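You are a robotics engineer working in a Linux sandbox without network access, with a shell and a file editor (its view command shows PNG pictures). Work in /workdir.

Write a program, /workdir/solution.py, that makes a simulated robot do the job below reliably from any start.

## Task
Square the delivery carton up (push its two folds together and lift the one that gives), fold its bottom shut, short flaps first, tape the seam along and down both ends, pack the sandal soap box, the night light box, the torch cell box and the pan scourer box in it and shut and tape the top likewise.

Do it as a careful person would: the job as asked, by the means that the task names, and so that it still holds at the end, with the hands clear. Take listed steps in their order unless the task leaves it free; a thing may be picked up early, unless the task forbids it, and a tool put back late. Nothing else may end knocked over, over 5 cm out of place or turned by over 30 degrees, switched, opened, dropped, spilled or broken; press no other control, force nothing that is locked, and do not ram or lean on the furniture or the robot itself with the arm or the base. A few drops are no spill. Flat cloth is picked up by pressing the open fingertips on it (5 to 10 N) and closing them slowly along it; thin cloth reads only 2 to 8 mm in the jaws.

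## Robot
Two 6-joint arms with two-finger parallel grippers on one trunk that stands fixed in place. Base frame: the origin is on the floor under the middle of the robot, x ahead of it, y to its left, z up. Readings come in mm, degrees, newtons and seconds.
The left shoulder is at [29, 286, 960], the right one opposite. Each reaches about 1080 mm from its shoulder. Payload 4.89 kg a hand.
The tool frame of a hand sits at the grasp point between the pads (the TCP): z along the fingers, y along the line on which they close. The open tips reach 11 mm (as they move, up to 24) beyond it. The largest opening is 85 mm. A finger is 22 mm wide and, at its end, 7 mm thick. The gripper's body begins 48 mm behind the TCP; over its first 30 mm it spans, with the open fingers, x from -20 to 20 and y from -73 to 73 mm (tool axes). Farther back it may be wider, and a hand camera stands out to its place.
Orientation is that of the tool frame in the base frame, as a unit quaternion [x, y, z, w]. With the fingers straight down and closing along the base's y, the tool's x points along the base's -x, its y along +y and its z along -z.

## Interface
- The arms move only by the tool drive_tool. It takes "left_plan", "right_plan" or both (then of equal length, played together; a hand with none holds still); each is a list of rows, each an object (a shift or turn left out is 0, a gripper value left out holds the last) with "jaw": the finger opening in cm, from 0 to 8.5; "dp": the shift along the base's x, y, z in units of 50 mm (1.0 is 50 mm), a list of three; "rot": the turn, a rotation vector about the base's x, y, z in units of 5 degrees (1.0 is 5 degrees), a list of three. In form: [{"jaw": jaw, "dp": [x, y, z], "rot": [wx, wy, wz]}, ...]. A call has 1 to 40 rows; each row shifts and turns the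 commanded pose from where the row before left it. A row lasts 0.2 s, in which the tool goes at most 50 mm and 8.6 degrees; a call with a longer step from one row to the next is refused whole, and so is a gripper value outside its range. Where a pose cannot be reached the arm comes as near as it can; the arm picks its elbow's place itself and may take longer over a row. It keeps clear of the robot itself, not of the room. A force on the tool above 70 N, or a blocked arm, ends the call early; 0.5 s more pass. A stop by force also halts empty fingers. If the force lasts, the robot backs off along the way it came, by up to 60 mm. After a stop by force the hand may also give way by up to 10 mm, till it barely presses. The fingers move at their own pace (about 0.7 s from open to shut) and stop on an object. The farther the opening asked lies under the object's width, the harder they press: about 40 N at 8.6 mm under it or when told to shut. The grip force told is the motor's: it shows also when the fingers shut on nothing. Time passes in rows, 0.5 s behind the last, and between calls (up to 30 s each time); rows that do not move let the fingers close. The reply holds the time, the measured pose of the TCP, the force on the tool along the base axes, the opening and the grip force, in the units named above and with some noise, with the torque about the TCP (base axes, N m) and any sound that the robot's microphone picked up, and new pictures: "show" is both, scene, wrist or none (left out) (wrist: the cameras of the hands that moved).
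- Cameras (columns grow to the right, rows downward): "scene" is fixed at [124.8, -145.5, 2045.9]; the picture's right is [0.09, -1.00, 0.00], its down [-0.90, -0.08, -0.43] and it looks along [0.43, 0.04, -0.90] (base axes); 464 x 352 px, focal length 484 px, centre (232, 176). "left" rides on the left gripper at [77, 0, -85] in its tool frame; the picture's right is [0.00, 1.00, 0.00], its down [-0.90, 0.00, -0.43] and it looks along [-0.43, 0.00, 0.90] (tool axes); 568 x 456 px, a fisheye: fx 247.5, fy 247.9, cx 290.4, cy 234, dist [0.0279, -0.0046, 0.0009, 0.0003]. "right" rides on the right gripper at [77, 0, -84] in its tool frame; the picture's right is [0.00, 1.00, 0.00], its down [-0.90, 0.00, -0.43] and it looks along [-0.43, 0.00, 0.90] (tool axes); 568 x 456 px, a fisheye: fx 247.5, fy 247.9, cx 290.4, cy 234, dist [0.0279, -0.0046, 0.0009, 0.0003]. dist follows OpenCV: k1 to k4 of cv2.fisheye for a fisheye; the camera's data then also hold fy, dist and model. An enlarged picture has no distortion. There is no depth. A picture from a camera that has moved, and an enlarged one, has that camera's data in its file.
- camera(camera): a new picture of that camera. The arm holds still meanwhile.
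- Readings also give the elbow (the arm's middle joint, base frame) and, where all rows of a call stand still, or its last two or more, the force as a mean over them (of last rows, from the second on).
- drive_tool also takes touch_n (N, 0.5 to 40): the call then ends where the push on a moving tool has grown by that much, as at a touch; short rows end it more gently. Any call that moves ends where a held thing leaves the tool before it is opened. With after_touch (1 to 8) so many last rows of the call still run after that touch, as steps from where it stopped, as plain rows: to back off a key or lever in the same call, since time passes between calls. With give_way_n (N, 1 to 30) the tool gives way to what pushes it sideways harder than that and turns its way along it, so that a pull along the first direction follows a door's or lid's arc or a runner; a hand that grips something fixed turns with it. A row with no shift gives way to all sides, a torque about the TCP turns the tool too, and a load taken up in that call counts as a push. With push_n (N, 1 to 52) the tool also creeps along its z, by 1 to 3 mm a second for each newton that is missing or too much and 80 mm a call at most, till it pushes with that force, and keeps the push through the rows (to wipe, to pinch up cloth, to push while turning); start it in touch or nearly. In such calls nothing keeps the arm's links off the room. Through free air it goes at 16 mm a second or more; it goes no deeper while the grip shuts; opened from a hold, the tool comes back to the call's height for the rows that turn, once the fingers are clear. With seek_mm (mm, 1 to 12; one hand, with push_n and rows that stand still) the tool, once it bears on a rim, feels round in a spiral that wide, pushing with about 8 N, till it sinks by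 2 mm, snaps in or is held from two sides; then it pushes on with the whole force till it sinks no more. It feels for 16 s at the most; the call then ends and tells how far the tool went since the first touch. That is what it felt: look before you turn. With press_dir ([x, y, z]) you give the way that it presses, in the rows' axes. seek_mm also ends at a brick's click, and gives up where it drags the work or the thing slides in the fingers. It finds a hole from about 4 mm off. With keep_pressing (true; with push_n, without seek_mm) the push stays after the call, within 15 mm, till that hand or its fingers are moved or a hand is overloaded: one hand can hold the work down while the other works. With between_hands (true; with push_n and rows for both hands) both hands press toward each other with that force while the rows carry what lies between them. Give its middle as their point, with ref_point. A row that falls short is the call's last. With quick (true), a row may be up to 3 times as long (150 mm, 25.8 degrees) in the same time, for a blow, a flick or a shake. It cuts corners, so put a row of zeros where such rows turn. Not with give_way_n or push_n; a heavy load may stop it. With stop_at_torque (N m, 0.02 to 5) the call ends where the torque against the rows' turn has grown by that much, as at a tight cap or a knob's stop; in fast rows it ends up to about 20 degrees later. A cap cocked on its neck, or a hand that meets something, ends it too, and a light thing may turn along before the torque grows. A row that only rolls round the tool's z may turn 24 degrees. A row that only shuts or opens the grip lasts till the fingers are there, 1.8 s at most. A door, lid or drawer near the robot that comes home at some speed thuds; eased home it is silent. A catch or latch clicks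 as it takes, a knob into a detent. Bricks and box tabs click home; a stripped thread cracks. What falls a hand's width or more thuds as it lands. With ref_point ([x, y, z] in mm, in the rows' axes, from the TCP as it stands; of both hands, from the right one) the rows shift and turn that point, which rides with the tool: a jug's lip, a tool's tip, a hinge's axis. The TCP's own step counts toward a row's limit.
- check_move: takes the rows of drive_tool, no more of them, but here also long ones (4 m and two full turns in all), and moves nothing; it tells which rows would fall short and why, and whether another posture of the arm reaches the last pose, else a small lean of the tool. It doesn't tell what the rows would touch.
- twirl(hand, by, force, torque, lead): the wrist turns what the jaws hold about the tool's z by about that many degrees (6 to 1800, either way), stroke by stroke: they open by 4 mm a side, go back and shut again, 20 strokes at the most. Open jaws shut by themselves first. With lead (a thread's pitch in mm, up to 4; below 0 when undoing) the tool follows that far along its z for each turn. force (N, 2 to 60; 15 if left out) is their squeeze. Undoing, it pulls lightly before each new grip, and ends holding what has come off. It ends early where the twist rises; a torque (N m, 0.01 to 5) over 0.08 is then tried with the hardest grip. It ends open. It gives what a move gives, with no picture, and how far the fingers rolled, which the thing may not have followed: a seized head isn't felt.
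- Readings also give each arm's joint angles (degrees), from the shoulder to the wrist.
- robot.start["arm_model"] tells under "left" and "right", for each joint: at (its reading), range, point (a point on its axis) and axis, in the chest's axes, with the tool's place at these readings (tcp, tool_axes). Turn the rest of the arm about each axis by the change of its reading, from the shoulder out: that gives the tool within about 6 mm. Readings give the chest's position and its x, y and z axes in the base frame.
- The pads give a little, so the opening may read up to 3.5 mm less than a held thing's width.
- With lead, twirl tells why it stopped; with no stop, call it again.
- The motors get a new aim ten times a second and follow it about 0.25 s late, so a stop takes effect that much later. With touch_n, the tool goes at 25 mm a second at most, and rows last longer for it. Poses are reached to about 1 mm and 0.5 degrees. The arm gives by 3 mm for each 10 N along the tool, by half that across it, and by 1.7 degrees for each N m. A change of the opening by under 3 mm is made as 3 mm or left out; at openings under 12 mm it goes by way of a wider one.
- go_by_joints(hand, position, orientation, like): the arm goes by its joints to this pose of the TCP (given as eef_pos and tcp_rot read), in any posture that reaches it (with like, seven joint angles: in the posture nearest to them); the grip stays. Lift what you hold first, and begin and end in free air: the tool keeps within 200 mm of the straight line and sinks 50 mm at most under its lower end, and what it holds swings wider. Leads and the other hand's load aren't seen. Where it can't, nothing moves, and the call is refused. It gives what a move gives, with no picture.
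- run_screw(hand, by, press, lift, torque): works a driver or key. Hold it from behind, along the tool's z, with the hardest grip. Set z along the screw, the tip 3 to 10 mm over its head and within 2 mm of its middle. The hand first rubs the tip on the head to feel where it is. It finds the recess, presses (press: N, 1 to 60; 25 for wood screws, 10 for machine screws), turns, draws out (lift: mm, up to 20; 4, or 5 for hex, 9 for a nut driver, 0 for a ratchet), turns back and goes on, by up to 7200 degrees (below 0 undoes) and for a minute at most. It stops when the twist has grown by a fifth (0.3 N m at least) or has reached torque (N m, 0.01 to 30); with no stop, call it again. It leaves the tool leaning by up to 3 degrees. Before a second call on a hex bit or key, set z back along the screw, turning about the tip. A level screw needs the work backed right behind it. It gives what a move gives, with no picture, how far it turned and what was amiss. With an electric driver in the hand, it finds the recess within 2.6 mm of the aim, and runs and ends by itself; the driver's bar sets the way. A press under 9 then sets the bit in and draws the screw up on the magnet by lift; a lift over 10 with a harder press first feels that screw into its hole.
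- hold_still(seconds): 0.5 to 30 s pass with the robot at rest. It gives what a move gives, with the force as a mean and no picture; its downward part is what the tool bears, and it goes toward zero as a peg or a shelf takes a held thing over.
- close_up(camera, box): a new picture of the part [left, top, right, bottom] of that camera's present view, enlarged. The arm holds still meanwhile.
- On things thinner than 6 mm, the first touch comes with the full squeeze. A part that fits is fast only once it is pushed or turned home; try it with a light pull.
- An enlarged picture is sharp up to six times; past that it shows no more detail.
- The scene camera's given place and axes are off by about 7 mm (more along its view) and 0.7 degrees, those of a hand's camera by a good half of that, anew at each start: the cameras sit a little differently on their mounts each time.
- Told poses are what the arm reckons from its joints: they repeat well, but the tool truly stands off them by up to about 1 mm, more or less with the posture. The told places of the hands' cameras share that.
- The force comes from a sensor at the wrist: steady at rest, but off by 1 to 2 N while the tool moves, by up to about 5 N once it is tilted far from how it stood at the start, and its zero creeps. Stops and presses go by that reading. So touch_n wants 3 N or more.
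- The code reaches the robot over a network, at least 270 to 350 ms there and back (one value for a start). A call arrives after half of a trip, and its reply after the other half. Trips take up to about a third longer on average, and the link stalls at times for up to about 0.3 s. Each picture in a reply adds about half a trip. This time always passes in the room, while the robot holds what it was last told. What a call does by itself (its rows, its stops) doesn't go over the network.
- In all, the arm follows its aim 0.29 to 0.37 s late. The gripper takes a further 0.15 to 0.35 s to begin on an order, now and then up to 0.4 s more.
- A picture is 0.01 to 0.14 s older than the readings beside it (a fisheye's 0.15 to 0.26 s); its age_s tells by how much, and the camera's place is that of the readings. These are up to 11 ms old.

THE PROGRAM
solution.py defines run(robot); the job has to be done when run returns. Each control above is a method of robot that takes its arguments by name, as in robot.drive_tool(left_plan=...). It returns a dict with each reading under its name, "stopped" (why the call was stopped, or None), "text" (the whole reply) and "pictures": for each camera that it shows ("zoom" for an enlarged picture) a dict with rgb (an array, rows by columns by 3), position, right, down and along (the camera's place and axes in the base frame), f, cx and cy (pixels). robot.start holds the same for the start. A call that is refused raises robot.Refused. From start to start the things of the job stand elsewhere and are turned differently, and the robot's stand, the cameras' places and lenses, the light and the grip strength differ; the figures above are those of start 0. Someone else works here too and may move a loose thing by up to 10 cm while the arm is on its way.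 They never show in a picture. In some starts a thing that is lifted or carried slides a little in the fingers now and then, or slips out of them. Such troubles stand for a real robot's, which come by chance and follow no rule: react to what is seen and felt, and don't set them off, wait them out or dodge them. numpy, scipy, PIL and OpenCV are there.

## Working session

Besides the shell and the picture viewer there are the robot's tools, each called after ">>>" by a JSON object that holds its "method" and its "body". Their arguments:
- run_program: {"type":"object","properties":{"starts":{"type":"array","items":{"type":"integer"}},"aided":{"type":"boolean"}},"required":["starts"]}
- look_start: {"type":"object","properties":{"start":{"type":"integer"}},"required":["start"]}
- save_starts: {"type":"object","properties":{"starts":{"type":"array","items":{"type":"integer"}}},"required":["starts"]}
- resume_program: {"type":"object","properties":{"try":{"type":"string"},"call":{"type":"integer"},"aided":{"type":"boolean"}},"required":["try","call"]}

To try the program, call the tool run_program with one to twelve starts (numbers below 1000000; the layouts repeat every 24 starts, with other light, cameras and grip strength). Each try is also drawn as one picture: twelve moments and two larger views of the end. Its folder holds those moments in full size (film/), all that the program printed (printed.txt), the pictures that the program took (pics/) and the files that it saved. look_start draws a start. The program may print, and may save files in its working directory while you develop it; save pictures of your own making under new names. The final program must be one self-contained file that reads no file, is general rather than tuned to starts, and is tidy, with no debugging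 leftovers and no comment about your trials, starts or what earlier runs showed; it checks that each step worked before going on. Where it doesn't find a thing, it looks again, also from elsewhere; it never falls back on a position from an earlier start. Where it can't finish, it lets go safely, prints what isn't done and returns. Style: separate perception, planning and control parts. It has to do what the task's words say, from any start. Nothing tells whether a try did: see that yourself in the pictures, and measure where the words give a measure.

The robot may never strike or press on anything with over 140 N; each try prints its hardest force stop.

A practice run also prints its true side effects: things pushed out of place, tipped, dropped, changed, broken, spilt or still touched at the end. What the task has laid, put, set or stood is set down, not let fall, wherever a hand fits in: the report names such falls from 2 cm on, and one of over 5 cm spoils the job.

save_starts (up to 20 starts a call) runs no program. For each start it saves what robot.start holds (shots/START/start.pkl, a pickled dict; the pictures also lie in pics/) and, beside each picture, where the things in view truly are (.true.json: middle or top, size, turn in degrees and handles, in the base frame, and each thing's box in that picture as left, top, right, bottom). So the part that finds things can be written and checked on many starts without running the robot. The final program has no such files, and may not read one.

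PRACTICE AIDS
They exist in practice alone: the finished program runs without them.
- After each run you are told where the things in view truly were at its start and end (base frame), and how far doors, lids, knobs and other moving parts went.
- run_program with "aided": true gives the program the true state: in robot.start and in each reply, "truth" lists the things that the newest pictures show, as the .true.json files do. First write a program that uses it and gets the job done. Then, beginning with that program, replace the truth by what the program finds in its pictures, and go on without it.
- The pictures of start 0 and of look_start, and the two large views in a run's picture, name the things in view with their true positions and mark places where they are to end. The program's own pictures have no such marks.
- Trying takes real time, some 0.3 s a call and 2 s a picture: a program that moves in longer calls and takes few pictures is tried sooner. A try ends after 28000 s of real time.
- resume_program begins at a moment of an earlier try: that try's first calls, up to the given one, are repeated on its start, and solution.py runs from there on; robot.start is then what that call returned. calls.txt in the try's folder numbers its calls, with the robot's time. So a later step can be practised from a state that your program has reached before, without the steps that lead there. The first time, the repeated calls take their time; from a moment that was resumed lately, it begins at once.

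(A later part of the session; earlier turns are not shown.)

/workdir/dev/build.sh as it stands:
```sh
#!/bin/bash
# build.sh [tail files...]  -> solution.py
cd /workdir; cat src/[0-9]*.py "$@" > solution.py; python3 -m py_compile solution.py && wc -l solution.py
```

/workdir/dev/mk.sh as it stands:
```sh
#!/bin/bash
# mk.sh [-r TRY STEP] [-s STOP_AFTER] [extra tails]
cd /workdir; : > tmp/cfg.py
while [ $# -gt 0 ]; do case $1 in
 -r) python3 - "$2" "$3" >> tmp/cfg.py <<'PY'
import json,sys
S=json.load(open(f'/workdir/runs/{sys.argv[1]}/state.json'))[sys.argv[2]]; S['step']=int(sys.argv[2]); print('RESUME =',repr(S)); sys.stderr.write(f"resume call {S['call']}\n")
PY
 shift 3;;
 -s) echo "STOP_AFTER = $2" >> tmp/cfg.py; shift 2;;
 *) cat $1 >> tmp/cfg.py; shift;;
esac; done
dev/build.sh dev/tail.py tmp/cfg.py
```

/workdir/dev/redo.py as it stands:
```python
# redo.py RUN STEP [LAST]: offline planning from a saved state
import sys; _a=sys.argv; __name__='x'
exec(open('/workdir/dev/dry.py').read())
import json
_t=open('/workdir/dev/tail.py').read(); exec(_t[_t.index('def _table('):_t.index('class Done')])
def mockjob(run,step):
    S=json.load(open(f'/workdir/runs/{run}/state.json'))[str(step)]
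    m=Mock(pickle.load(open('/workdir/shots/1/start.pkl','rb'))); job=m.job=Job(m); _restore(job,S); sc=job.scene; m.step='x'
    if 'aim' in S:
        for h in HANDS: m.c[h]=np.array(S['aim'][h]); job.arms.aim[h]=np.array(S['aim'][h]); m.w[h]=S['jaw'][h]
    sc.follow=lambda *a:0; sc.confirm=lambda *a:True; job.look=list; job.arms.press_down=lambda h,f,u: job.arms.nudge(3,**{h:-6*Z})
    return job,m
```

```bash
cd /workdir && dev/mk.sh && cp solution.py tmp/sol047.py && grep -c INJECT solution.py; python3 -m pyflakes solution.py 2>&1 | head
```

```text
2456 solution.py
0
python3.13: No module named pyflakes
```

>>> {"method": "run_program", "body": {"starts": [50,51,58,59,60,61,63,64,65,67,68,70], "aided": true}}

```text
start 50: the program ran to its end; ended at 1026 s after 324 calls; force stops 0; side effects: none; picture: runs/047_start50/film.png
truly, at the start (base frame, mm): delivery carton middle [484.0, 43.0, 742.0], turned -80.0 degrees; sandal soap box middle [308.0, 364.0, 760.0], turned -92.0 degrees; delivery carton inside top [440.0, 35.0, 818.0], turned -80.0 degrees; night light box middle [386.0, 365.0, 762.0], turned -97.0 degrees; torch cell box middle [463.0, 350.0, 758.0], turned -93.0 degrees; pan scourer box middle [541.0, 351.0, 763.0], turned -98.0 degrees; picking tray middle [425.0, 358.0, 747.0], turned -95.0 degrees; delivery carton front top flap middle [571.0, 58.0, 742.0], turned to 0.0 degrees (shut 90.0, open 0.0); delivery carton left top flap middle [562.0, 92.0, 748.0], turned to 0.0 degrees (shut 90.0, open 0.0); delivery carton back top flap middle [597.0, -90.0, 751.0], turned to 0.0 degrees (shut 90.0, open 0.0); delivery carton left wall middle [478.0, 77.0, 748.0], turned to 2.0 degrees (shut 90.0, open 0.0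); delivery carton back wall middle [509.0, -105.0, 751.0], turned to 178.0 degrees (shut 90.0, open 0.0); delivery carton right top flap middle [599.0, -125.0, 744.0], turned to -0.0 degrees (shut 90.0, open 0.0); delivery carton right wall middle [515.0, -140.0, 744.0], turned to 2.0 degrees (shut 90.0, open 0.0); delivery carton left bottom flap middle [394.0, 63.0, 748.0], turned to 0.0 degrees (shut 90.0, open 0.0); delivery carton front bottom flap middle [396.0, 27.0, 742.0], turned to 0.0 degrees (shut 90.0, open 0.0)
truly, at the end (base frame, mm): delivery carton middle [548.0, -25.0, 792.0], turned -29.0 degrees; picking tray middle [424.0, 358.0, 747.0], turned -95.0 degrees
truly, parts that move: delivery carton front top flap turns from 90 (shut) to 0 (open) degrees: 0 at the start, -37.2 to 90.5 on the way, 90.5 at the end; delivery carton left top flap turns from 90 (shut) to 0 (open) degrees: 0 at the start, 0 to 152.6 on the way, 92.5 at the end; delivery carton back top flap turns from 90 (shut) to 0 (open) degrees: 0 at the start, -44.2 to 90.5 on the way, 90.3 at the end; delivery carton left wall turns from 90 (shut) to 0 (open) degrees: 2 at the start, 2 to 135 on the way, 90.6 at the end; delivery carton back wall turns from 90 (shut) to 0 (open) degrees: 178 at the start, 45 to 178 on the way, 89.4 at the end; delivery carton right top flap turns from 90 (shut) to 0 (open) degrees: -0 at the start, -0 to 146.2 on the way, 93 at the end; delivery carton right wall turns from 90 (shut) to 0 (open) degrees: 2 at the start, 2 to 135 on the way, 90.6 at the end; delivery carton left bottom flap turns from 90 (shut) to 0 (open) degrees: 0 at the start, 0 to 161.4 on the way, 89.7 at the end
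Could not pack the pan scourer box: what the left hand held has slipped out
The carton is packed and taped.

start 51: the program ran to its end; ended at 1418 s after 454 calls; force stops 0; side effects: none; picture: runs/047_start51/film.png
truly, at the start (base frame, mm): delivery carton middle [401.0, -95.0, 742.0], turned -107.0 degrees; sandal soap box middle [380.0, 127.0, 760.0], turned -5.0 degrees; delivery carton inside top [358.0, -82.0, 818.0], turned -107.0 degrees; night light box middle [383.0, 205.0, 762.0], turned -10.0 degrees; torch cell box middle [403.0, 281.0, 758.0], turned -6.0 degrees; pan scourer box middle [406.0, 360.0, 763.0], turned -11.0 degrees; carton leaflet middle [737.0, -134.0, 873.0], turned -105.0 degrees; delivery carton back top flap middle [442.0, -264.0, 751.0], turned to 0.0 degrees (shut 90.0, open 0.0); delivery carton front top flap middle [486.0, -121.0, 742.0], turned to 0.0 degrees (shut 90.0, open 0.0); delivery carton left top flap middle [492.0, -86.0, 748.0], turned to 0.0 degrees (shut 90.0, open 0.0); picking tray middle [393.0, 243.0, 747.0], turned -8.0 degrees; red tape gun middle [439.0, -485.0, 769.0], turned 4.0 degrees; delivery carton back wall middle [357.0, -238.0, 751.0], turned to 178.0 degrees (shut 90.0, open 0.0); delivery carton left wall middle [411.0, -61.0, 748.0], turned to 2.0 degrees (shut 90.0, open 0.0)
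truly, at the end (base frame, mm): delivery carton middle [409.0, -31.0, 792.0], turned -19.0 degrees; pan scourer box middle [385.0, -102.0, 799.0], turned -110.0 degrees; red tape gun middle [422.0, -621.0, 767.0], turned 126.0 degrees; picking tray middle [393.0, 243.0, 747.0], turned -8.0 degrees
truly, parts that move: delivery carton back top flap turns from 90 (shut) to 0 (open) degrees: 0 at the start, -43 to 90.3 on the way, 52.8 at the end; delivery carton front top flap turns from 90 (shut) to 0 (open) degrees: 0 at the start, -38.8 to 90.3 on the way, 52.9 at the end; delivery carton left top flap turns from 90 (shut) to 0 (open) degrees: 0 at the start, 0 to 151.3 on the way, 91.5 at the end; delivery carton back wall turns from 90 (shut) to 0 (open) degrees: 178 at the start, 45 to 178 on the way, 88.9 at the end; delivery carton left wall turns from 90 (shut) to 0 (open) degrees: 2 at the start, 2 to 135 on the way, 91.1 at the end; delivery carton left bottom flap turns from 90 (shut) to 0 (open) degrees: 0 at the start, 0 to 146.7 on the way, 89.7 at the end; delivery carton front bottom flap turns from 90 (shut) to 0 (open) degrees: 0 at the start, 0 to 90.6 on the way, 90 at the end; delivery carton back bottom flap turns from 90 (shut) to 0 (open) degrees: 0 at the start, 0 to 90.7 on the way, 90 at the end
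Could not tape the bottom: the tape may not stick all along
Could not tape the top: what the right hand held has slipped out
Could not tape the top: the fingers met something by the tape gun
Could not tape the top: the fingers met something by the tape gun
Could not tape the top: the fingers met something by the tape gun
Not done: tape the top; put the tape gun back; clear the hands

start 58: the program ran to its end; ended at 1174 s after 360 calls; force stops 0; side effects: none; picture: runs/047_start58/film.png
truly, at the start (base frame, mm): delivery carton middle [386.0, -193.0, 742.0], turned -105.0 degrees; sandal soap box middle [502.0, 272.0, 760.0], turned 160.0 degrees; delivery carton inside top [343.0, -182.0, 818.0], turned -105.0 degrees; night light box middle [479.0, 197.0, 762.0], turned 155.0 degrees; torch cell box middle [441.0, 129.0, 758.0], turned 159.0 degrees; pan scourer box middle [417.0, 54.0, 763.0], turned 154.0 degrees; carton leaflet middle [730.0, -215.0, 873.0], turned -85.0 degrees; picking tray middle [460.0, 163.0, 747.0], turned 157.0 degrees; delivery carton back top flap middle [434.0, -360.0, 751.0], turned to 0.0 degrees (shut 90.0, open 0.0); delivery carton front top flap middle [472.0, -215.0, 742.0], turned to 0.0 degrees (shut 90.0, open 0.0); delivery carton left top flap middle [477.0, -180.0, 748.0], turned to 0.0 degrees (shut 90.0, open 0.0); delivery carton back wall middle [348.0, -338.0, 751.0], turned to 178.0 degrees (shut 90.0, open 0.0); delivery carton left wall middle [395.0, -159.0, 748.0], turned to 2.0 degrees (shut 90.0, open 0.0); red tape gun middle [432.0, -570.0, 769.0], turned -6.0 degrees; delivery carton back bottom flap middle [262.0, -316.0, 751.0], turned to 0.0 degrees (shut 90.0,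 open 0.0); delivery carton left bottom flap middle [313.0, -138.0, 748.0], turned to 0.0 degrees (shut 90.0, open 0.0)
truly, at the end (base frame, mm): delivery carton middle [508.0, -153.0, 792.0], turned -39.0 degrees; red tape gun middle [432.0, -570.0, 769.0], turned -6.0 degrees
truly, parts that move: delivery carton back top flap turns from 90 (shut) to 0 (open) degrees: 0 at the start, -38.8 to 90.3 on the way, 90.3 at the end; delivery carton front top flap turns from 90 (shut) to 0 (open) degrees: 0 at the start, -44.2 to 90.5 on the way, 90.4 at the end; delivery carton left top flap turns from 90 (shut) to 0 (open) degrees: 0 at the start, 0 to 140.2 on the way, 91.3 at the end; delivery carton back wall turns from 90 (shut) to 0 (open) degrees: 178 at the start, 45 to 178 on the way, 89.5 at the end; delivery carton left wall turns from 90 (shut) to 0 (open) degrees: 2 at the start, 2 to 135 on the way, 90.5 at the end; delivery carton back bottom flap turns from 90 (shut) to 0 (open) degrees: 0 at the start, 0 to 90.7 on the way, 90 at the end; delivery carton left bottom flap turns from 90 (shut) to 0 (open) degrees: 0 at the start, 0 to 148.1 on the way, 89.7 at the end; delivery carton front bottom flap turns from 90 (shut) to 0 (open) degrees: 0 at the start, 0 to 90.5 on the way, 90 at the end
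The carton is packed and taped.

start 59: the program ran to its end; ended at 1241 s after 375 calls; force stops 0; side effects: none; picture: runs/047_start59/film.png
truly, at the start (base frame, mm): delivery carton middle [777.0, -182.0, 742.0], turned -78.0 degrees; sandal soap box middle [858.0, 200.0, 760.0], turned 122.0 degrees; delivery carton inside top [734.0, -192.0, 818.0], turned -78.0 degrees; night light box middle [794.0, 155.0, 762.0], turned 117.0 degrees; torch cell box middle [722.0, 123.0, 758.0], turned 121.0 degrees; pan scourer box middle [658.0, 78.0, 763.0], turned 116.0 degrees; delivery carton front bottom flap middle [690.0, -201.0, 742.0], turned to 0.0 degrees (shut 90.0, open 0.0); delivery carton left bottom flap middle [687.0, -166.0, 748.0], turned to 0.0 degrees (shut 90.0, open 0.0); delivery carton back bottom flap middle [723.0, -348.0, 751.0], turned to 0.0 degrees (shut 90.0, open 0.0); delivery carton left wall middle [770.0, -148.0, 748.0], turned to 2.0 degrees (shut 90.0, open 0.0); delivery carton back wall middle [809.0, -329.0, 751.0], turned to 178.0 degrees (shut 90.0, open 0.0); picking tray middle [758.0, 139.0, 747.0], turned 119.0 degrees; delivery carton left top flap middle [852.0, -130.0, 748.0], turned to 0.0 degrees (shut 90.0, open 0.0); delivery carton front top flap middle [864.0, -163.0, 742.0], turned to 0.0 degrees (shut 90.0, open 0.0); delivery carton back top flap middle [896.0, -309.0, 751.0], turned to 0.0 degrees (shut 90.0, open 0.0)
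truly, at the end (base frame, mm): delivery carton middle [755.0, -107.0, 792.0], turned -41.0 degrees; night light box middle [721.0, -180.0, 764.0], turned 49.0 degrees; torch cell box middle [769.0, -220.0, 761.0], turned 49.0 degrees; pan scourer box middle [708.0, -165.0, 800.0], turned 49.0 degrees
truly, parts that move: delivery carton front bottom flap turns from 90 (shut) to 0 (open) degrees: 0 at the start, 0 to 90.3 on the way, 90 at the end; delivery carton left bottom flap turns from 90 (shut) to 0 (open) degrees: 0 at the start, 0 to 153.5 on the way, 89.7 at the end; delivery carton back bottom flap turns from 90 (shut) to 0 (open) degrees: 0 at the start, 0 to 90.5 on the way, 90 at the end; delivery carton left wall turns from 90 (shut) to 0 (open) degrees: 2 at the start, 2 to 135 on the way, 89.7 at the end; delivery carton back wall turns from 90 (shut) to 0 (open) degrees: 178 at the start, 45 to 178 on the way, 90.3 at the end; delivery carton left top flap turns from 90 (shut) to 0 (open) degrees: 0 at the start, 0 to 141 on the way, 87.3 at the end; delivery carton front top flap turns from 90 (shut) to 0 (open) degrees: 0 at the start, -36.9 to 90.3 on the way, 52.8 at the end; delivery carton back top flap turns from 90 (shut) to 0 (open) degrees: 0 at the start, -43.8 to 90.3 on the way, 52.9 at the end
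Could not tape the top: what the right hand held has slipped out
Could not tape the top: the tape gun has fallen out of sight
Could not tape the top: the tape gun has fallen out of sight
Could not tape the top: the tape gun has fallen out of sight
Not done: tape the top; put the tape gun back; clear the hands

start 60: the program ran to its end; ended at 1250 s after 374 calls; force stops 0; side effects: none; picture: runs/047_start60/film.png
truly, at the start (base frame, mm): delivery carton middle [794.0, -150.0, 742.0], turned -90.0 degrees; sandal soap box middle [948.0, 150.0, 760.0], turned 94.0 degrees; delivery carton inside top [749.0, -150.0, 818.0], turned -90.0 degrees; night light box middle [870.0, 141.0, 762.0], turned 89.0 degrees; torch cell box middle [792.0, 148.0, 758.0], turned 93.0 degrees; pan scourer box middle [714.0, 139.0, 763.0], turned 88.0 degrees; delivery carton back bottom flap middle [705.0, -300.0, 751.0], turned to 0.0 degrees (shut 90.0, open 0.0); delivery carton right bottom flap middle [709.0, -335.0, 744.0], turned to -0.0 degrees (shut 90.0, open 0.0); delivery carton back wall middle [794.0, -300.0, 751.0], turned to 178.0 degrees (shut 90.0, open 0.0); delivery carton right wall middle [794.0, -335.0, 744.0], turned to 2.0 degrees (shut 90.0, open 0.0); picking tray middle [831.0, 145.0, 747.0], turned 91.0 degrees; delivery carton front bottom flap middle [705.0, -150.0, 742.0], turned to 0.0 degrees (shut 90.0, open 0.0); delivery carton left bottom flap middle [709.0, -115.0, 748.0], turned to 0.0 degrees (shut 90.0, open 0.0); delivery carton back top flap middle [883.0, -299.0, 751.0], turned to 0.0 degrees (shut 90.0, open 0.0); delivery carton right top flap middle [879.0, -334.0, 744.0], turned to -0.0 degrees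 (shut 90.0, open 0.0); delivery carton left wall middle [794.0, -115.0, 748.0], turned to 2.0 degrees (shut 90.0, open 0.0)
truly, at the end (base frame, mm): delivery carton middle [795.0, -98.0, 792.0], turned -40.0 degrees
truly, parts that move: delivery carton back bottom flap turns from 90 (shut) to 0 (open) degrees: 0 at the start, 0 to 90.6 on the way, 90 at the end; delivery carton right bottom flap turns from 90 (shut) to 0 (open) degrees: -0 at the start, -0 to 154.5 on the way, 89.7 at the end; delivery carton back wall turns from 90 (shut) to 0 (open) degrees: 178 at the start, 45 to 178 on the way, 90 at the end; delivery carton right wall turns from 90 (shut) to 0 (open) degrees: 2 at the start, 2 to 135 on the way, 90 at the end; delivery carton front bottom flap turns from 90 (shut) to 0 (open) degrees: 0 at the start, 0 to 90.5 on the way, 90 at the end; delivery carton left bottom flap turns from 90 (shut) to 0 (open) degrees: 0 at the start, 0 to 148.7 on the way, 89.7 at the end; delivery carton back top flap turns from 90 (shut) to 0 (open) degrees: 0 at the start, -42.2 to 90.3 on the way, 90.2 at the end; delivery carton right top flap turns from 90 (shut) to 0 (open) degrees: -0 at the start, -0 to 146.1 on the way, 90 at the end
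The carton is packed and taped.

start 61: the program ran to its end; ended at 1207 s after 358 calls; force stops 0; side effects: none; picture: runs/047_start61/film.png
truly, at the start (base frame, mm): sandal soap box middle [502.0, 198.0, 760.0], turned 172.0 degrees; delivery carton inside top [368.0, -333.0, 818.0], turned 3.0 degrees; night light box middle [495.0, 120.0, 762.0], turned 167.0 degrees; torch cell box middle [472.0, 45.0, 758.0], turned 171.0 degrees; pan scourer box middle [465.0, -33.0, 763.0], turned 166.0 degrees; red tape gun middle [432.0, -586.0, 769.0], turned 17.0 degrees; picking tray middle [483.0, 83.0, 747.0], turned 169.0 degrees; delivery carton back bottom flap middle [520.0, -370.0, 751.0], turned to 0.0 degrees (shut 90.0, open 0.0); delivery carton front bottom flap middle [371.0, -377.0, 742.0], turned to 0.0 degrees (shut 90.0, open 0.0); delivery carton left bottom flap middle [335.0, -375.0, 748.0], turned to 0.0 degrees (shut 90.0, open 0.0); delivery carton back wall middle [516.0, -281.0, 751.0], turned to 178.0 degrees (shut 90.0, open 0.0); delivery carton back top flap middle [512.0, -192.0, 751.0], turned to 0.0 degrees (shut 90.0, open 0.0); delivery carton left wall middle [331.0, -290.0, 748.0], turned to 2.0 degrees (shut 90.0, open 0.0); carton leaflet middle [745.0, -292.0, 873.0], turned -91.0 degrees; delivery carton front top flap middle [362.0, -199.0, 742.0], turned to 0.0 degrees (shut 90.0, open 0.0)
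truly, at the end (base frame, mm): delivery carton middle [529.0, -230.0, 792.0], turned -51.0 degrees; red tape gun middle [440.0, -586.0, 769.0], turned 18.0 degrees; delivery carton right top flap middle [516.0, -335.0, 839.0], turned to 90.1 degrees (shut 90.0, open 0.0); delivery carton back top flap middle [439.0, -303.0, 843.0], turned to 90.2 degrees (shut 90.0, open 0.0); delivery carton right wall middle [540.0, -365.0, 792.0], turned to 90.1 degrees (shut 90.0, open 0.0)
truly, parts that move: delivery carton back bottom flap turns from 90 (shut) to 0 (open) degrees: 0 at the start, 0 to 90.9 on the way, 90 at the end; delivery carton front bottom flap turns from 90 (shut) to 0 (open) degrees: 0 at the start, 0 to 90.6 on the way, 90 at the end; delivery carton left bottom flap turns from 90 (shut) to 0 (open) degrees: 0 at the start, 0 to 144.8 on the way, 89.7 at the end; delivery carton back wall turns from 90 (shut) to 0 (open) degrees: 178 at the start, 45 to 178 on the way, 89.9 at the end; delivery carton back top flap turns from 90 (shut) to 0 (open) degrees: 0 at the start, -43.1 to 90.3 on the way, 90.2 at the end; delivery carton left wall turns from 90 (shut) to 0 (open) degrees: 2 at the start, 2 to 135 on the way, 90.1 at the end; delivery carton front top flap turns from 90 (shut) to 0 (open) degrees: 0 at the start, -38.7 to 90.3 on the way, 90.3 at the end; delivery carton left top flap turns from 90 (shut) to 0 (open) degrees: 0 at the start, 0 to 139.5 on the way, 90 at the end
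The carton is packed and taped.

start 63: the program ran to its end; ended at 1180 s after 352 calls; force stops 0; side effects: none; picture: runs/047_start63/film.png
truly, at the start (base frame, mm): delivery carton middle [431.0, -146.0, 742.0], turned -93.0 degrees; sandal soap box middle [414.0, 113.0, 760.0], turned -70.0 degrees; delivery carton inside top [387.0, -144.0, 818.0], turned -93.0 degrees; night light box middle [486.0, 143.0, 762.0], turned -75.0 degrees; torch cell box middle [563.0, 158.0, 758.0], turned -71.0 degrees; pan scourer box middle [636.0, 188.0, 763.0], turned -76.0 degrees; picking tray middle [525.0, 151.0, 747.0], turned -73.0 degrees; carton leaflet middle [767.0, -260.0, 873.0], turned -100.0 degrees; delivery carton back top flap middle [513.0, -300.0, 751.0], turned to 0.0 degrees (shut 90.0, open 0.0); delivery carton left top flap middle [518.0, -115.0, 748.0], turned to 0.0 degrees (shut 90.0, open 0.0); red tape gun middle [438.0, -504.0, 769.0], turned 10.0 degrees; delivery carton back wall middle [424.0, -295.0, 751.0], turned to 178.0 degrees (shut 90.0, open 0.0); delivery carton left wall middle [433.0, -111.0, 748.0], turned to 2.0 degrees (shut 90.0, open 0.0); delivery carton front top flap middle [520.0, -150.0, 742.0], turned to 0.0 degrees (shut 90.0, open 0.0); delivery carton left bottom flap middle [348.0, -107.0, 748.0], turned to 0.0 degrees (shut 90.0, open 0.0); delivery carton back bottom flap middle [336.0, -291.0, 751.0], turned to 0.0 degrees (shut 90.0, open 0.0)
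truly, at the end (base frame, mm): delivery carton middle [567.0, -165.0, 792.0], turned -50.0 degrees; red tape gun middle [437.0, -504.0, 769.0], turned 11.0 degrees
truly, parts that move: delivery carton back top flap turns from 90 (shut) to 0 (open) degrees: 0 at the start, -38.9 to 90.3 on the way, 90.2 at the end; delivery carton left top flap turns from 90 (shut) to 0 (open) degrees: 0 at the start, 0 to 141 on the way, 90 at the end; delivery carton back wall turns from 90 (shut) to 0 (open) degrees: 178 at the start, 45 to 178 on the way, 89.1 at the end; delivery carton left wall turns from 90 (shut) to 0 (open) degrees: 2 at the start, 2 to 135 on the way, 90.9 at the end; delivery carton front top flap turns from 90 (shut) to 0 (open) degrees: 0 at the start, -44.5 to 90.3 on the way, 90.3 at the end; delivery carton left bottom flap turns from 90 (shut) to 0 (open) degrees: 0 at the start, 0 to 151.3 on the way, 89.7 at the end; delivery carton back bottom flap turns from 90 (shut) to 0 (open) degrees: 0 at the start, 0 to 90.5 on the way, 90 at the end; delivery carton front bottom flap turns from 90 (shut) to 0 (open) degrees: 0 at the start, 0 to 90.4 on the way, 90 at the end
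Could not pack the pan scourer box: what the left hand held has slipped out
Could not tape the top: what the right hand held has slipped out
The carton is packed and taped.

start 64: the program ran to its end; ended at 360 s after 108 calls; force stops 0; side effects: none; picture: runs/047_start64/film.png
truly, at the start (base frame, mm): delivery carton middle [818.0, -163.0, 742.0], turned -59.0 degrees; sandal soap box middle [732.0, -6.0, 760.0], turned 42.0 degrees; delivery carton inside top [780.0, -186.0, 818.0], turned -59.0 degrees; night light box middle [677.0, 50.0, 762.0], turned 37.0 degrees; torch cell box middle [634.0, 115.0, 758.0], turned 41.0 degrees; pan scourer box middle [578.0, 171.0, 763.0], turned 36.0 degrees; delivery carton left bottom flap middle [727.0, -176.0, 748.0], turned to 0.0 degrees (shut 90.0, open 0.0); delivery carton front bottom flap middle [742.0, -208.0, 742.0], turned to 0.0 degrees (shut 90.0, open 0.0); picking tray middle [655.0, 82.0, 747.0], turned 39.0 degrees; delivery carton back bottom flap middle [818.0, -337.0, 751.0], turned to 0.0 degrees (shut 90.0, open 0.0); delivery carton left wall middle [800.0, -133.0, 748.0], turned to 2.0 degrees (shut 90.0, open 0.0); delivery carton back wall middle [895.0, -292.0, 751.0], turned to 178.0 degrees (shut 90.0, open 0.0); delivery carton left top flap middle [873.0, -89.0, 748.0], turned to 0.0 degrees (shut 90.0, open 0.0); delivery carton front top flap middle [895.0, -118.0, 742.0], turned to 0.0 degrees (shut 90.0, open 0.0)
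truly, at the end (base frame, mm): delivery carton middle [668.0, -226.0, 866.0], turned -78.0 degrees; sandal soap box middle [732.0, -6.0, 760.0], turned 42.0 degrees; delivery carton inside top [743.0, -210.0, 911.0], turned -78.0 degrees; night light box middle [677.0, 50.0, 762.0], turned 37.0 degrees; torch cell box middle [634.0, 115.0, 758.0], turned 41.0 degrees; pan scourer box middle [578.0, 171.0, 763.0], turned 36.0 degrees
truly, parts that move: delivery carton left bottom flap turns from 90 (shut) to 0 (open) degrees: 0 at the start, 0 to 151.9 on the way, 92.2 at the end; delivery carton front bottom flap turns from 90 (shut) to 0 (open) degrees: 0 at the start, 0 to 90.4 on the way, 52.9 at the end; delivery carton back bottom flap turns from 90 (shut) to 0 (open) degrees: 0 at the start, 0 to 90.4 on the way, 52.9 at the end; delivery carton left wall turns from 90 (shut) to 0 (open) degrees: 2 at the start, 2 to 135 on the way, 87.4 at the end; delivery carton back wall turns from 90 (shut) to 0 (open) degrees: 178 at the start, 45 to 178 on the way, 92.6 at the end; delivery carton left top flap turns from 90 (shut) to 0 (open) degrees: 0 at the start, 0 to 0 on the way, -0 at the end; delivery carton front top flap turns from 90 (shut) to 0 (open) degrees: 0 at the start, 0 to 0.8 on the way, 0.8 at the end; delivery carton back top flap turns from 90 (shut) to 0 (open) degrees: 0 at the start, 0 to 0.6 on the way, 0.6 at the end
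Could not tape the bottom: there is no place to work on the tape gun
Could not tape the bottom: there is no place to work on the tape gun
Could not tape the bottom: there is no place to work on the tape gun
Could not tape the bottom: there is no room to work on the tape gun
Not done: tape the bottom; lay the carton on its side; set the carton on its bottom; open the top; pack the torch cell box; pack the sandal soap box; pack the night light

start 65: the program ran to its end; ended at 1197 s after 355 calls; force stops 0; side effects: none; picture: runs/047_start65/film.png
truly, at the start (base frame, mm): delivery carton middle [410.0, -218.0, 742.0], turned -97.0 degrees; sandal soap box middle [411.0, 32.0, 760.0], turned -51.0 degrees; delivery carton inside top [366.0, -212.0, 818.0], turned -97.0 degrees; night light box middle [470.0, 84.0, 762.0], turned -56.0 degrees; torch cell box middle [538.0, 123.0, 758.0], turned -52.0 degrees; pan scourer box middle [597.0, 175.0, 763.0], turned -57.0 degrees; carton leaflet middle [786.0, -281.0, 873.0], turned -91.0 degrees; picking tray middle [504.0, 104.0, 747.0], turned -54.0 degrees; delivery carton back top flap middle [479.0, -378.0, 751.0], turned to 0.0 degrees (shut 90.0, open 0.0); red tape gun middle [464.0, -641.0, 769.0], turned -16.0 degrees; delivery carton front top flap middle [499.0, -230.0, 742.0], turned to 0.0 degrees (shut 90.0, open 0.0); delivery carton back wall middle [391.0, -367.0, 751.0], turned to 178.0 degrees (shut 90.0, open 0.0); delivery carton left top flap middle [499.0, -194.0, 748.0], turned to 0.0 degrees (shut 90.0, open 0.0)
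truly, at the end (base frame, mm): delivery carton middle [553.0, -226.0, 792.0], turned -51.0 degrees; red tape gun middle [464.0, -640.0, 769.0], turned -15.0 degrees; delivery carton right top flap middle [539.0, -332.0, 839.0], turned to 90.1 degrees (shut 90.0, open 0.0); delivery carton back top flap middle [464.0, -299.0, 843.0], turned to 90.2 degrees (shut 90.0, open 0.0)
truly, parts that move: delivery carton back top flap turns from 90 (shut) to 0 (open) degrees: 0 at the start, -37.1 to 90.3 on the way, 90.2 at the end; delivery carton front top flap turns from 90 (shut) to 0 (open) degrees: 0 at the start, -44.5 to 90.3 on the way, 90.3 at the end; delivery carton back wall turns from 90 (shut) to 0 (open) degrees: 178 at the start, 45 to 178 on the way, 90.5 at the end; delivery carton left top flap turns from 90 (shut) to 0 (open) degrees: 0 at the start, 0 to 140.4 on the way, 90 at the end; delivery carton left wall turns from 90 (shut) to 0 (open) degrees: 2 at the start, 2 to 135 on the way, 89.5 at the end; delivery carton back bottom flap turns from 90 (shut) to 0 (open) degrees: 0 at the start, 0 to 90.8 on the way, 90 at the end; delivery carton left bottom flap turns from 90 (shut) to 0 (open) degrees: 0 at the start, 0 to 164.7 on the way, 89.7 at the end; delivery carton front bottom flap turns from 90 (shut) to 0 (open) degrees: 0 at the start, 0 to 90.6 on the way, 90 at the end
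The carton is packed and taped.

start 67: the program ran to its end; ended at 1239 s after 356 calls; force stops 0; side effects: none; picture: runs/047_start67/film.png
truly, at the start (base frame, mm): delivery carton middle [785.0, -168.0, 742.0], turned -64.0 degrees; sandal soap box middle [590.0, -36.0, 760.0], turned 15.0 degrees; delivery carton inside top [745.0, -188.0, 818.0], turned -64.0 degrees; night light box middle [566.0, 39.0, 762.0], turned 10.0 degrees; torch cell box middle [558.0, 117.0, 758.0], turned 14.0 degrees; pan scourer box middle [534.0, 192.0, 763.0], turned 9.0 degrees; delivery carton back bottom flap middle [771.0, -342.0, 751.0], turned to 0.0 degrees (shut 90.0, open 0.0); delivery carton front bottom flap middle [705.0, -207.0, 742.0], turned to 0.0 degrees (shut 90.0, open 0.0); delivery carton left bottom flap middle [693.0, -174.0, 748.0], turned to 0.0 degrees (shut 90.0, open 0.0); delivery carton back wall middle [851.0, -303.0, 751.0], turned to 178.0 degrees (shut 90.0, open 0.0); picking tray middle [562.0, 78.0, 747.0], turned 12.0 degrees; delivery carton left wall middle [770.0, -137.0, 748.0], turned to 2.0 degrees (shut 90.0, open 0.0); delivery carton back top flap middle [931.0, -264.0, 751.0], turned to 0.0 degrees (shut 90.0, open 0.0); delivery carton front top flap middle [865.0, -129.0, 742.0], turned to 0.0 degrees (shut 90.0, open 0.0); delivery carton left top flap middle [846.0, -100.0, 748.0], turned to 0.0 degrees (shut 90.0, open 0.0)
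truly, at the end (base frame, mm): delivery carton middle [796.0, -162.0, 792.0], turned -40.0 degrees
truly, parts that move: delivery carton back bottom flap turns from 90 (shut) to 0 (open) degrees: 0 at the start, 0 to 90.5 on the way, 90 at the end; delivery carton front bottom flap turns from 90 (shut) to 0 (open) degrees: 0 at the start, 0 to 90.4 on the way, 90 at the end; delivery carton left bottom flap turns from 90 (shut) to 0 (open) degrees: 0 at the start, 0 to 150.8 on the way, 89.7 at the end; delivery carton back wall turns from 90 (shut) to 0 (open) degrees: 178 at the start, 45 to 178 on the way, 90.5 at the end; delivery carton left wall turns from 90 (shut) to 0 (open) degrees: 2 at the start, 2 to 135 on the way, 89.5 at the end; delivery carton back top flap turns from 90 (shut) to 0 (open) degrees: 0 at the start, -42.1 to 90.3 on the way, 90.2 at the end; delivery carton front top flap turns from 90 (shut) to 0 (open) degrees: 0 at the start, -38.9 to 90.3 on the way, 90.3 at the end; delivery carton left top flap turns from 90 (shut) to 0 (open) degrees: 0 at the start, 0 to 139.7 on the way, 90 at the end
The carton is packed and taped.

start 68: the program ran to its end; ended at 1162 s after 358 calls; force stops 0; side effects: none; picture: runs/047_start68/film.png
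truly, at the start (base frame, mm): delivery carton middle [462.0, -214.0, 742.0], turned -102.0 degrees; sandal soap box middle [607.0, 41.0, 760.0], turned 43.0 degrees; delivery carton inside top [418.0, -205.0, 818.0], turned -102.0 degrees; night light box middle [551.0, 96.0, 762.0], turned 38.0 degrees; torch cell box middle [507.0, 161.0, 758.0], turned 42.0 degrees; pan scourer box middle [451.0, 216.0, 763.0], turned 37.0 degrees; picking tray middle [529.0, 128.0, 747.0], turned 40.0 degrees; carton leaflet middle [767.0, -309.0, 873.0], turned -98.0 degrees; delivery carton back top flap middle [519.0, -378.0, 751.0], turned to 0.0 degrees (shut 90.0, open 0.0); red tape gun middle [468.0, -656.0, 769.0], turned -4.0 degrees; delivery carton back wall middle [432.0, -361.0, 751.0], turned to 178.0 degrees (shut 90.0, open 0.0); delivery carton front top flap middle [549.0, -232.0, 742.0], turned to 0.0 degrees (shut 90.0, open 0.0); delivery carton left wall middle [469.0, -179.0, 748.0], turned to 2.0 degrees (shut 90.0, open 0.0); delivery carton left top flap middle [552.0, -196.0, 748.0], turned to 0.0 degrees (shut 90.0, open 0.0); delivery carton left bottom flap middle [386.0, -162.0, 748.0], turned to 0.0 degrees (shut 90.0, open 0.0); delivery carton back bottom flap middle [345.0, -343.0, 751.0], turned to 0.0 degrees (shut 90.0, open 0.0)
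truly, at the end (base frame, mm): delivery carton middle [555.0, -194.0, 792.0], turned -50.0 degrees; red tape gun middle [468.0, -657.0, 769.0], turned -3.0 degrees; delivery carton right top flap middle [543.0, -300.0, 839.0], turned to 90.1 degrees (shut 90.0, open 0.0); delivery carton back top flap middle [466.0, -269.0, 843.0], turned to 90.2 degrees (shut 90.0, open 0.0)
truly, parts that move: delivery carton back top flap turns from 90 (shut) to 0 (open) degrees: 0 at the start, -36.7 to 90.3 on the way, 90.2 at the end; delivery carton back wall turns from 90 (shut) to 0 (open) degrees: 178 at the start, 45 to 178 on the way, 90.2 at the end; delivery carton front top flap turns from 90 (shut) to 0 (open) degrees: 0 at the start, -45.6 to 90.3 on the way, 90.3 at the end; delivery carton left wall turns from 90 (shut) to 0 (open) degrees: 2 at the start, 2 to 135 on the way, 89.8 at the end; delivery carton left top flap turns from 90 (shut) to 0 (open) degrees: 0 at the start, 0 to 141 on the way, 90 at the end; delivery carton left bottom flap turns from 90 (shut) to 0 (open) degrees: 0 at the start, 0 to 154.4 on the way, 89.7 at the end; delivery carton back bottom flap turns from 90 (shut) to 0 (open) degrees: 0 at the start, 0 to 90.6 on the way, 90 at the end; delivery carton front bottom flap turns from 90 (shut) to 0 (open) degrees: 0 at the start, 0 to 90.4 on the way, 90 at the end
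The carton is packed and taped.

start 70: the program ran to its end; ended at 1257 s after 386 calls; force stops 0; side effects: none; picture: runs/047_start70/film.png
truly, at the start (base frame, mm): sandal soap box middle [861.0, 182.0, 760.0], turned 103.0 degrees; delivery carton inside top [759.0, -188.0, 818.0], turned -75.0 degrees; night light box middle [786.0, 161.0, 762.0], turned 98.0 degrees; torch cell box middle [707.0, 156.0, 758.0], turned 102.0 degrees; pan scourer box middle [632.0, 135.0, 763.0], turned 97.0 degrees; delivery carton front bottom flap middle [716.0, -200.0, 742.0], turned to 0.0 degrees (shut 90.0, open 0.0); delivery carton left bottom flap middle [711.0, -165.0, 748.0], turned to 0.0 degrees (shut 90.0, open 0.0); picking tray middle [746.0, 159.0, 747.0], turned 100.0 degrees; delivery carton back bottom flap middle [754.0, -345.0, 751.0], turned to 0.0 degrees (shut 90.0, open 0.0); delivery carton left wall middle [793.0, -143.0, 748.0], turned to 2.0 degrees (shut 90.0, open 0.0); delivery carton back wall middle [840.0, -322.0, 751.0], turned to 178.0 degrees (shut 90.0, open 0.0)
truly, at the end (base frame, mm): delivery carton middle [792.0, -80.0, 792.0], turned -40.0 degrees
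truly, parts that move: delivery carton front bottom flap turns from 90 (shut) to 0 (open) degrees: 0 at the start, 0 to 90.4 on the way, 90 at the end; delivery carton left bottom flap turns from 90 (shut) to 0 (open) degrees: 0 at the start, 0 to 163.7 on the way, 89.7 at the end; delivery carton back bottom flap turns from 90 (shut) to 0 (open) degrees: 0 at the start, 0 to 90.6 on the way, 90 at the end; delivery carton left wall turns from 90 (shut) to 0 (open) degrees: 2 at the start, 2 to 135 on the way, 89.9 at the end; delivery carton back wall turns from 90 (shut) to 0 (open) degrees: 178 at the start, 45 to 178 on the way, 90.1 at the end; delivery carton left top flap turns from 90 (shut) to 0 (open) degrees: 0 at the start, 0 to 140.2 on the way, 90 at the end; delivery carton front top flap turns from 90 (shut) to 0 (open) degrees: 0 at the start, -38.2 to 90.3 on the way, 90.3 at the end; delivery carton back top flap turns from 90 (shut) to 0 (open) degrees: 0 at the start, -43.5 to 90.3 on the way, 90.3 at the end
The carton is packed and taped.
```

```bash
cd /workdir; for s in 51 59 63; do echo "=== $s"; grep -n -B9 -A2 "PRINT Could not tape the top: what" runs/047_start$s/log.txt | cut -c1-210; done
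```

```text
=== 51
652-    confirm 4.71855154766789 [ 394.4 -588.1   35.6] []
653-    locate tray [393.2 245.2  -8.7] share 0.00 moved 0.0 spread [25. 25. 12.] TRUE [393. 243. 747.  -8.]
654-  404 t1286 grip_gun:2052 r9 R[ 430.4 -562.2  772.7] F[-0.4  0.6  0.4] w50/0 
655-  405 t1289 grip_gun:2054 r3 R[ 430.3 -562.1  772.7] F[-0.4  0.8  0.4] w22/21 
656-  406 t1292 pick_gun:2064 r10 R[ 430.2 -562.8  882.3] F[-0.5  1.9 -4.9] w22/21 
657-  407 cam right
658-    in hand gun (array([ 1.2,  0.1, -2.1]), array([ 0. , -1.4,  0.1]))
659-      handle seen [ 393.4 -589.1  882.8] true [395.0, -586.0, 879.0]
660-  408 t1294 travel:1704 r40 L[ 430.1  330.4 1180.4] F[-0.1 -0.1  0.4] w85/0 R[ 431.  -558.8 1041. ] F[-0.5  0.6 -1.5] w0/17 heard: thud stopped in row 6 (right hand): the held thing left the tool; the comma
661:PRINT Could not tape the top: what the right hand held has slipped out
662-  409 t1296 note_fall:1689 r0 L[ 430.   330.6 1180.4] F[0.3 0.2 0.5] w85/0 R[ 431.  -558.8 1041. ] F[-0.4  0.7  0.2] w0/17 
663-  410 t1298 back_off:1816 r4 R[ 431.  -558.5 1061.4] F[-0.1  0.8 -1.5] w0/17 
=== 59
477-    locate tape gun [ 826.5 -566.4   32.3] share 0.59 moved 5.3 spread [0.7 0.5 0.3] TRUE [ 826. -566.  769.   31.]
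478-    confirm 5.3422680727933285 [ 826.5 -566.4   32.3] []
479-  299 t1011 grip_gun:2052 r9 R[ 864.5 -542.7  773.1] F[2.1 0.5 1.7] w50/0 
480-  300 t1013 grip_gun:2054 r3 R[ 864.5 -542.8  773. ] F[2.8 0.4 1.6] w22/30 
481-  301 t1016 pick_gun:2064 r10 R[ 864.1 -542.9  882.3] F[ 2.1  0.6 -3.3] w22/30 
482-  302 cam right
483-    in hand gun (array([ 2.8, -0.3, -2.3]), array([ 0.1, -1.4, -0.1]))
484-      handle seen [ 824.4 -567.7  882.6] true [826.0, -567.0, 879.0]
485-  303 t1020 travel:1704 r40 L[ 430.1  330.6 1179.9] F[ 0.2  0.1 -0.3] w85/0 R[ 856.2 -431.8 1047.1] F[1.8 0.4 1.3] w0/24 heard: thud stopped in row 13 (right hand): the held thing left the tool; the comm
486:PRINT Could not tape the top: what the right hand held has slipped out
487-  304 t1022 note_fall:1689 r0 L[ 430.2  330.5 1179.9] F[-0.1  0.  -0.1] w85/0 R[ 856.3 -432.  1047.1] F[2.  0.4 1.2] w0/24 
488-  305 t1024 back_off:1816 r4 R[ 856.4 -431.8 1067.3] F[2.  0.5 0.8] w0/24 
=== 63
510-      roller at [-113.7    0.    75.4] lean 52 want 8.5 felt 7.9 offset [-4.8  0.  -1.9]
511-  316 t1065 new:2395 r8 R[346.  -24.1 949.4] F[-2.6  7.8 -0.8] w22/41 heard: rip 
512-      roller at [-113.7    0.    60.4] lean 52 want 8.5 felt 9.1 offset [-4.8  0.  -1.9]
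513-  317 t1068 new:2395 r10 R[363.2 -45.1 968.7] F[-2.8  7.3 -1.2] w22/40 heard: snap 
514-      roller at [-113.7    0.    60.4] lean 42 want 8.5 felt 8.7 offset [-4.8  0.  -1.9]
515-  318 t1071 lay_tape:2239 r7 R[350.4 -28.  968.3] F[ 3.5 -0.1 -2.5] w22/41 
516-  319 t1074 lay_tape:2240 r12 R[ 357.   -35.7 1088.4] F[ 2.6  0.5 -3.7] w22/42 
517-  320 t1076 lay_tape:2241 r7 L[ 593.2 -218.6  950. ] F[ 0.2 -0.2  0.4] w20/0 
518-  321 t1086 travel:1704 r40 L[ 429.5  329.4 1179.6] F[ 0.8 -0.2 -0.6] w20/0 R[ 452.3 -611.   943.8] F[ 1.8 -0.1  0.1] w0/33 stopped in row 40 (right hand): the held thing left the tool; the comm
519:PRINT Could not tape the top: what the right hand held has slipped out
520-  322 t1088 note_fall:1689 r0 L[ 429.5  329.5 1179.6] F[ 0.7  0.  -0.5] w20/0 R[ 452.2 -611.   943.8] F[ 1.8  0.2 -0.1] w0/33 
521-  323 t1090 back_off:1816 r4 R[ 452.2 -611.   964.1] F[ 1.7  0.2 -0.5] w0/34 
```

```bash
cd /workdir && grep -A60 "PRINT Could not tape the top: what" runs/047_start51/log.txt | grep -v " cam \|tray\|back_off" | cut -c1-200 | head -34; ls runs/047_start51/film | tail -4
```

```text
PRINT Could not tape the top: what the right hand held has slipped out
  409 t1296 note_fall:1689 r0 L[ 430.   330.6 1180.4] F[0.3 0.2 0.5] w85/0 R[ 431.  -558.8 1041. ] F[-0.4  0.7  0.2] w0/17 
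  413 t1309 travel:1704 r12 L[ 430.1  330.4 1180.4] F[0.4 0.4 0.7] w85/0 R[ 195.9 -707.6  938.2] F[-0.2  1.  -0.1] w85/0 
  415 t1316 travel:1704 r26 L[ 504.5 -375.3 1063.9] F[ 0.6 -0.7 -0.2] w85/0 R[ 264.3 -691.7 1106.9] F[0.2 0.6 0.1] w85/0 
    rediscover tape gun True [ 463.2 -710.3  123.7] True  TRUE [ 463. -708.  761.  125.]
== 14 tape the top (call 417, t 1316)
  418 t1330 travel:1704 r26 L[ 430.2  329.4 1180.1] F[ 1.1 -0.7  0.3] w85/0 R[ 452.  -694.8  857.6] F[0.4 0.6 1.3] w50/0 
    locate tape gun [ 464.7 -710.   123. ] share 0.37 moved 2.7 spread [1.  1.3 0.6] TRUE [ 463. -708.  761.  125.]
    confirm None [ 463.2 -710.3  123.7] []
  420 t1334 travel:1704 r14 L[ 430.2  330.6 1180.1] F[ 0.3 -0.4  0.1] w85/0 R[ 257.  -753.3  923.8] F[ 0.6  0.1 -0.6] w85/0 
    locate tape gun [ 462.3 -711.3  123.3] share 0.67 moved 2.0 spread [0.8 0.9 0.6] TRUE [ 463. -708.  761.  125.]
  422 t1339 travel:1704 r14 L[ 430.2  329.7 1180.2] F[ 0.3 -0.5  0.7] w85/0 R[ 451.8 -696.   857.5] F[ 0.3 -0.7 -0.7] w50/0 
  424 t1343 grip_gun:2052 r9 R[ 439.5 -674.7  810.2] F[ 1.1 -0.9 -0.1] w50/0 stopped in row 7 (right hand): the force on the tool changed by as muc
PRINT Could not tape the top: the fingers met something by the tape gun
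  425 t1345 note_fall:1689 r0 L[ 430.1  329.9 1180.2] F[ 0.6 -0.1  0.8] w85/0 R[ 438.3 -674.7  810.9] F[ 2.3 -1.1  0.4] w50/0 
== 14 tape the top (call 428, t 1354)
  429 t1356 travel:1704 r4 L[ 430.1  329.9 1180.2] F[0.  0.  0.5] w85/0 R[ 451.5 -694.9  856.5] F[ 0.6  0.  -1.4] w50/0 
    locate tape gun [ 465.7 -707.8  124.3] share 0.50 moved 6.5 spread [0.9 1.2 0.4] TRUE [ 464. -706.  761.  126.]
    confirm 6.506010267000903 [ 462.9 -710.6  123. ] []
  431 t1361 grip_gun:2052 r9 R[ 439.6 -674.3  809.4] F[ 1.  -1.2 -0.7] w50/1 stopped in row 7 (right hand): the force on the tool changed by as muc
PRINT Could not tape the top: the fingers met something by the tape gun
  432 t1362 note_fall:1689 r0 L[ 430.1  329.9 1180.2] F[0.3 0.2 0.3] w85/0 R[ 439.7 -674.4  809.5] F[ 1.  -0.5 -0.6] w50/0 
== 14 tape the top (call 435, t 1372)
  436 t1374 travel:1704 r4 L[ 430.1  329.9 1180.2] F[0.5 0.1 0.7] w85/0 R[ 452.2 -694.4  857. ] F[ 0.6 -0.5 -0.2] w50/0 
    locate tape gun [ 467.  -707.   125.3] share 0.49 moved 9.0 spread [0.9 1.1 0.4] TRUE [ 466. -705.  761.  127.]
    confirm None [ 462.9 -710.6  123. ] []
  438 t1378 travel:1704 r14 L[ 430.   330.  1180.2] F[ 0.3 -0.2  0.4] w85/0 R[ 257.5 -753.6  923.7] F[ 0.6  0.6 -0.1] w85/0 
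    locate tape gun [ 465.8 -708.3  125.5] share 0.67 moved 7.6 spread [0.8 0.9 0.6] TRUE [ 466. -705.  761.  127.]
  440 t1383 travel:1704 r14 L[ 430.   330.1 1180.2] F[0.7 0.3 0.2] w85/0 R[ 454.8 -693.1  858.2] F[0.9 0.6 0.4] w50/0 
  442 t1388 grip_gun:2052 r9 R[ 441.3 -673.   812.9] F[ 1.9 -0.6  2.5] w50/0 stopped in row 7 (right hand): the force on the tool changed by as muc
PRINT Could not tape the top: the fingers met something by the tape gun
  443 t1389 note_fall:1689 r0 L[ 430.   330.1 1180.2] F[0.1 0.1 0.7] w85/0 R[ 440.2 -672.9  813. ] F[ 2.1 -1.4  3. ] w50/1 
  447 t1400 travel:1704 r4 L[ 430.1  329.9 1180.2] F[0.3 0.3 0.3] w85/0 R[ 454.3 -692.1  856.8] F[0.2 0.9 1.1] w50/0 
08_848s.png
09_1047s.png
10_1231s.png
11_1418s.png
```

```bash
cd /workdir && cat dev/rv.py; grep -n " cam " runs/047_start51/log.txt | tail -14 | tr '\n' ';'; grep -A45 "^--- 424" runs/047_start51/texts.txt | grep -i "right\|stop" | cut -c1-250; grep -A22 "PRINT Could not tape the top: what" runs/047_start59/log.txt | grep -v "tray\|back_off" | cut -c1-200
```

```text
# run views: V=rviews(run); V[call] -> View (call numbers as in log.txt)
import sys; __name__='x'
exec(open('/workdir/dev/redo.py').read())
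exec(open('/workdir/dev/plan.py').read().split('\n',2)[2])
import os
def rviews(run):
    S=json.load(open(f'/workdir/runs/{run}/state.json')); S=S[max(S,key=int)]
    cams={k:Camera() for k in S['cams']}
    for k,(m,h) in S['cams'].items(): cams[k].mount,cams[k].table_hue=np.array(m),np.array(h)
    calls=[int(l.split()[0]) for l in open(f'/workdir/runs/{run}/log.txt') if re.match(r'  \d+ cam ',l)]
    files=[f for f in sorted(glob.glob(f'/workdir/runs/{run}/pics/*.png')) if not os.path.basename(f).startswith('000')]
    files=files[len(files)-len(calls):]
    class L(dict):
        def __missing__(s,c): f=files[calls.index(c)]; s[c]=View(pic(f),cams[f[:-4].split('_')[-1]]); return s[c]
    v=L(); v.calls=calls; return v
def logcalls(run,pat):
    "camera calls that precede log lines matching pat"
    out=[];cur=[];prev=False
    for l in open(f'/workdir/runs/{run}/log.txt'):
        if re.match(r'  \d+ cam ',l): cur=(cur if prev else [])+[int(l.split()[0])]; prev=True
        else:
            prev=False
            if re.search(pat,l): out.append((cur,l))
    return out
def nums(s): return np.array([float(x) for x in re.findall(r'-?\d+\.?\d*',s)])
def gray(a): return cv2.resize(cv2.cvtColor((a*255).astype(np.uint8),cv2.COLOR_GRAY2BGR),None,fx=2,fy=2)
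def toolof(v): return v.told@np.linalg.inv(pose_of([77,0,-84.5],Y,[-0.43,0,0.9]))
657:  407 cam right;667:  414 cam right;669:  416 cam left;670:  417 cam right;674:  419 cam right;678:  421 cam right;682:  423 cam right;692:  430 cam right;704:  437 cam right;708:  439 cam right;712:  441 cam right;721:  448 cam right;725:  450 cam right;729:  452 cam right;--- 424 ['stopped', 'text', 'time_s', 'chest position', 'chest axes', 'stopped in row 7 (right hand)', 'truth', 'pictures']
right_eef_pos: [439.5, -674.7, 810.2]
right_tcp_rot: [0.439, 0.812, 0.186, -0.337]
right_ft_force: [1.1, -0.9, -0.1]
right_moment: [0.09, 0.09, 0.04]
right_width: 50.0
right_finger_force: 0.4
right_joint angles: [-52.7, 34.3, 0.0, 97.2, 86.3, 86.8, 2.7]
right_elbow: [211.2, -606.1, 1311.1]
right joints allow a turn about the tool's z of: [170.0, -170.0]
stopped in row 7 (right hand): the force on the tool changed by as much as was asked; the commanded pose now lies on the row's line, as far along as the tool got
--- 431 ['stopped', 'text', 'time_s', 'chest position', 'chest axes', 'stopped in row 7 (right hand)', 'truth', 'pictures']
right_eef_pos: [439.6, -674.3, 809.4]
right_tcp_rot: [0.441, 0.812, 0.183, -0.335]
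right_ft_force: [1.0, -1.2, -0.7]
right_moment: [0.19, 0.13, -0.01]
right_width: 50.0
right_finger_force: 0.6
right_joint angles: [-52.6, 34.2, 0.0, 97.4, 86.8, 86.9, 3.0]
right_elbow: [211.2, -606.0, 1311.1]
right joints allow a turn about the tool's z of: [170.0, -170.0]
stopped in row 7 (right hand): the force on the tool changed by as much as was asked; the commanded pose now lies on the row's line, as far along as the tool got
--- 442 ['stopped', 'text', 'time_s', 'chest position', 'chest axes', 'stopped in row 7 (right hand)', 'truth', 'pictures']
PRINT Could not tape the top: what the right hand held has slipped out
  304 t1022 note_fall:1689 r0 L[ 430.2  330.5 1179.9] F[-0.1  0.  -0.1] w85/0 R[ 856.3 -432.  1047.1] F[2.  0.4 1.2] w0/24 
  308 t1035 travel:1704 r12 L[ 430.1  330.2 1180. ] F[ 0.  -0.4 -0.1] w85/0 R[ 696.1 -665.8  938. ] F[1.1 1.3 0.2] w85/0 
  309 cam right
  310 t1042 travel:1704 r26 L[ 712.4 -277.4 1064.1] F[ 0.5  2.1 -1. ] w85/0 R[ 614.8 -568.6 1063.5] F[1.6 0.5 0.7] w85/0 
  311 cam left
  312 cam right
    rediscover tape gun False [ 837.2 -481.1   54.7] False  TRUE [1059. -614.  758.  114.]
  313 t1055 travel:1704 r26 L[ 560.   120.5 1150.4] F[ 0.2 -0.3  0.2] w85/0 R[ 559.7 -440.2 1150.8] F[-0.6  0.8  0.1] w85/0 
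  314 cam left
  315 cam right
  316 t1060 travel:1704 r14 L[ 579.5   -0.2 1089.9] F[-0.3  0.1  0.2] w85/0 R[ 579.7 -340.1 1090.3] F[-0.5  0.   0.2] w85/0 
  317 cam left
  318 cam right
  319 t1067 travel:1704 r26 L[ 580.    -0.3 1089.7] F[-0.4 -0.9 -0.3] w85/0 R[ 580.5 -359.3 1089.9] F[-0.3  1.  -0.1] w85/0 
  320 cam left
  321 cam right
    rediscover tape gun False [ 837.2 -481.1   54.7] False  TRUE [1059. -614.  758.  114.]
PRINT Could not tape the top: the tape gun has fallen out of sight
  322 t1082 note_fall:1689 r0 L[ 580.    -0.3 1089.8] F[-0.6 -0.9 -0.4] w85/0 R[ 580.5 -359.2 1089.9] F[-0.4  0.9 -0.3] w85/0 
```

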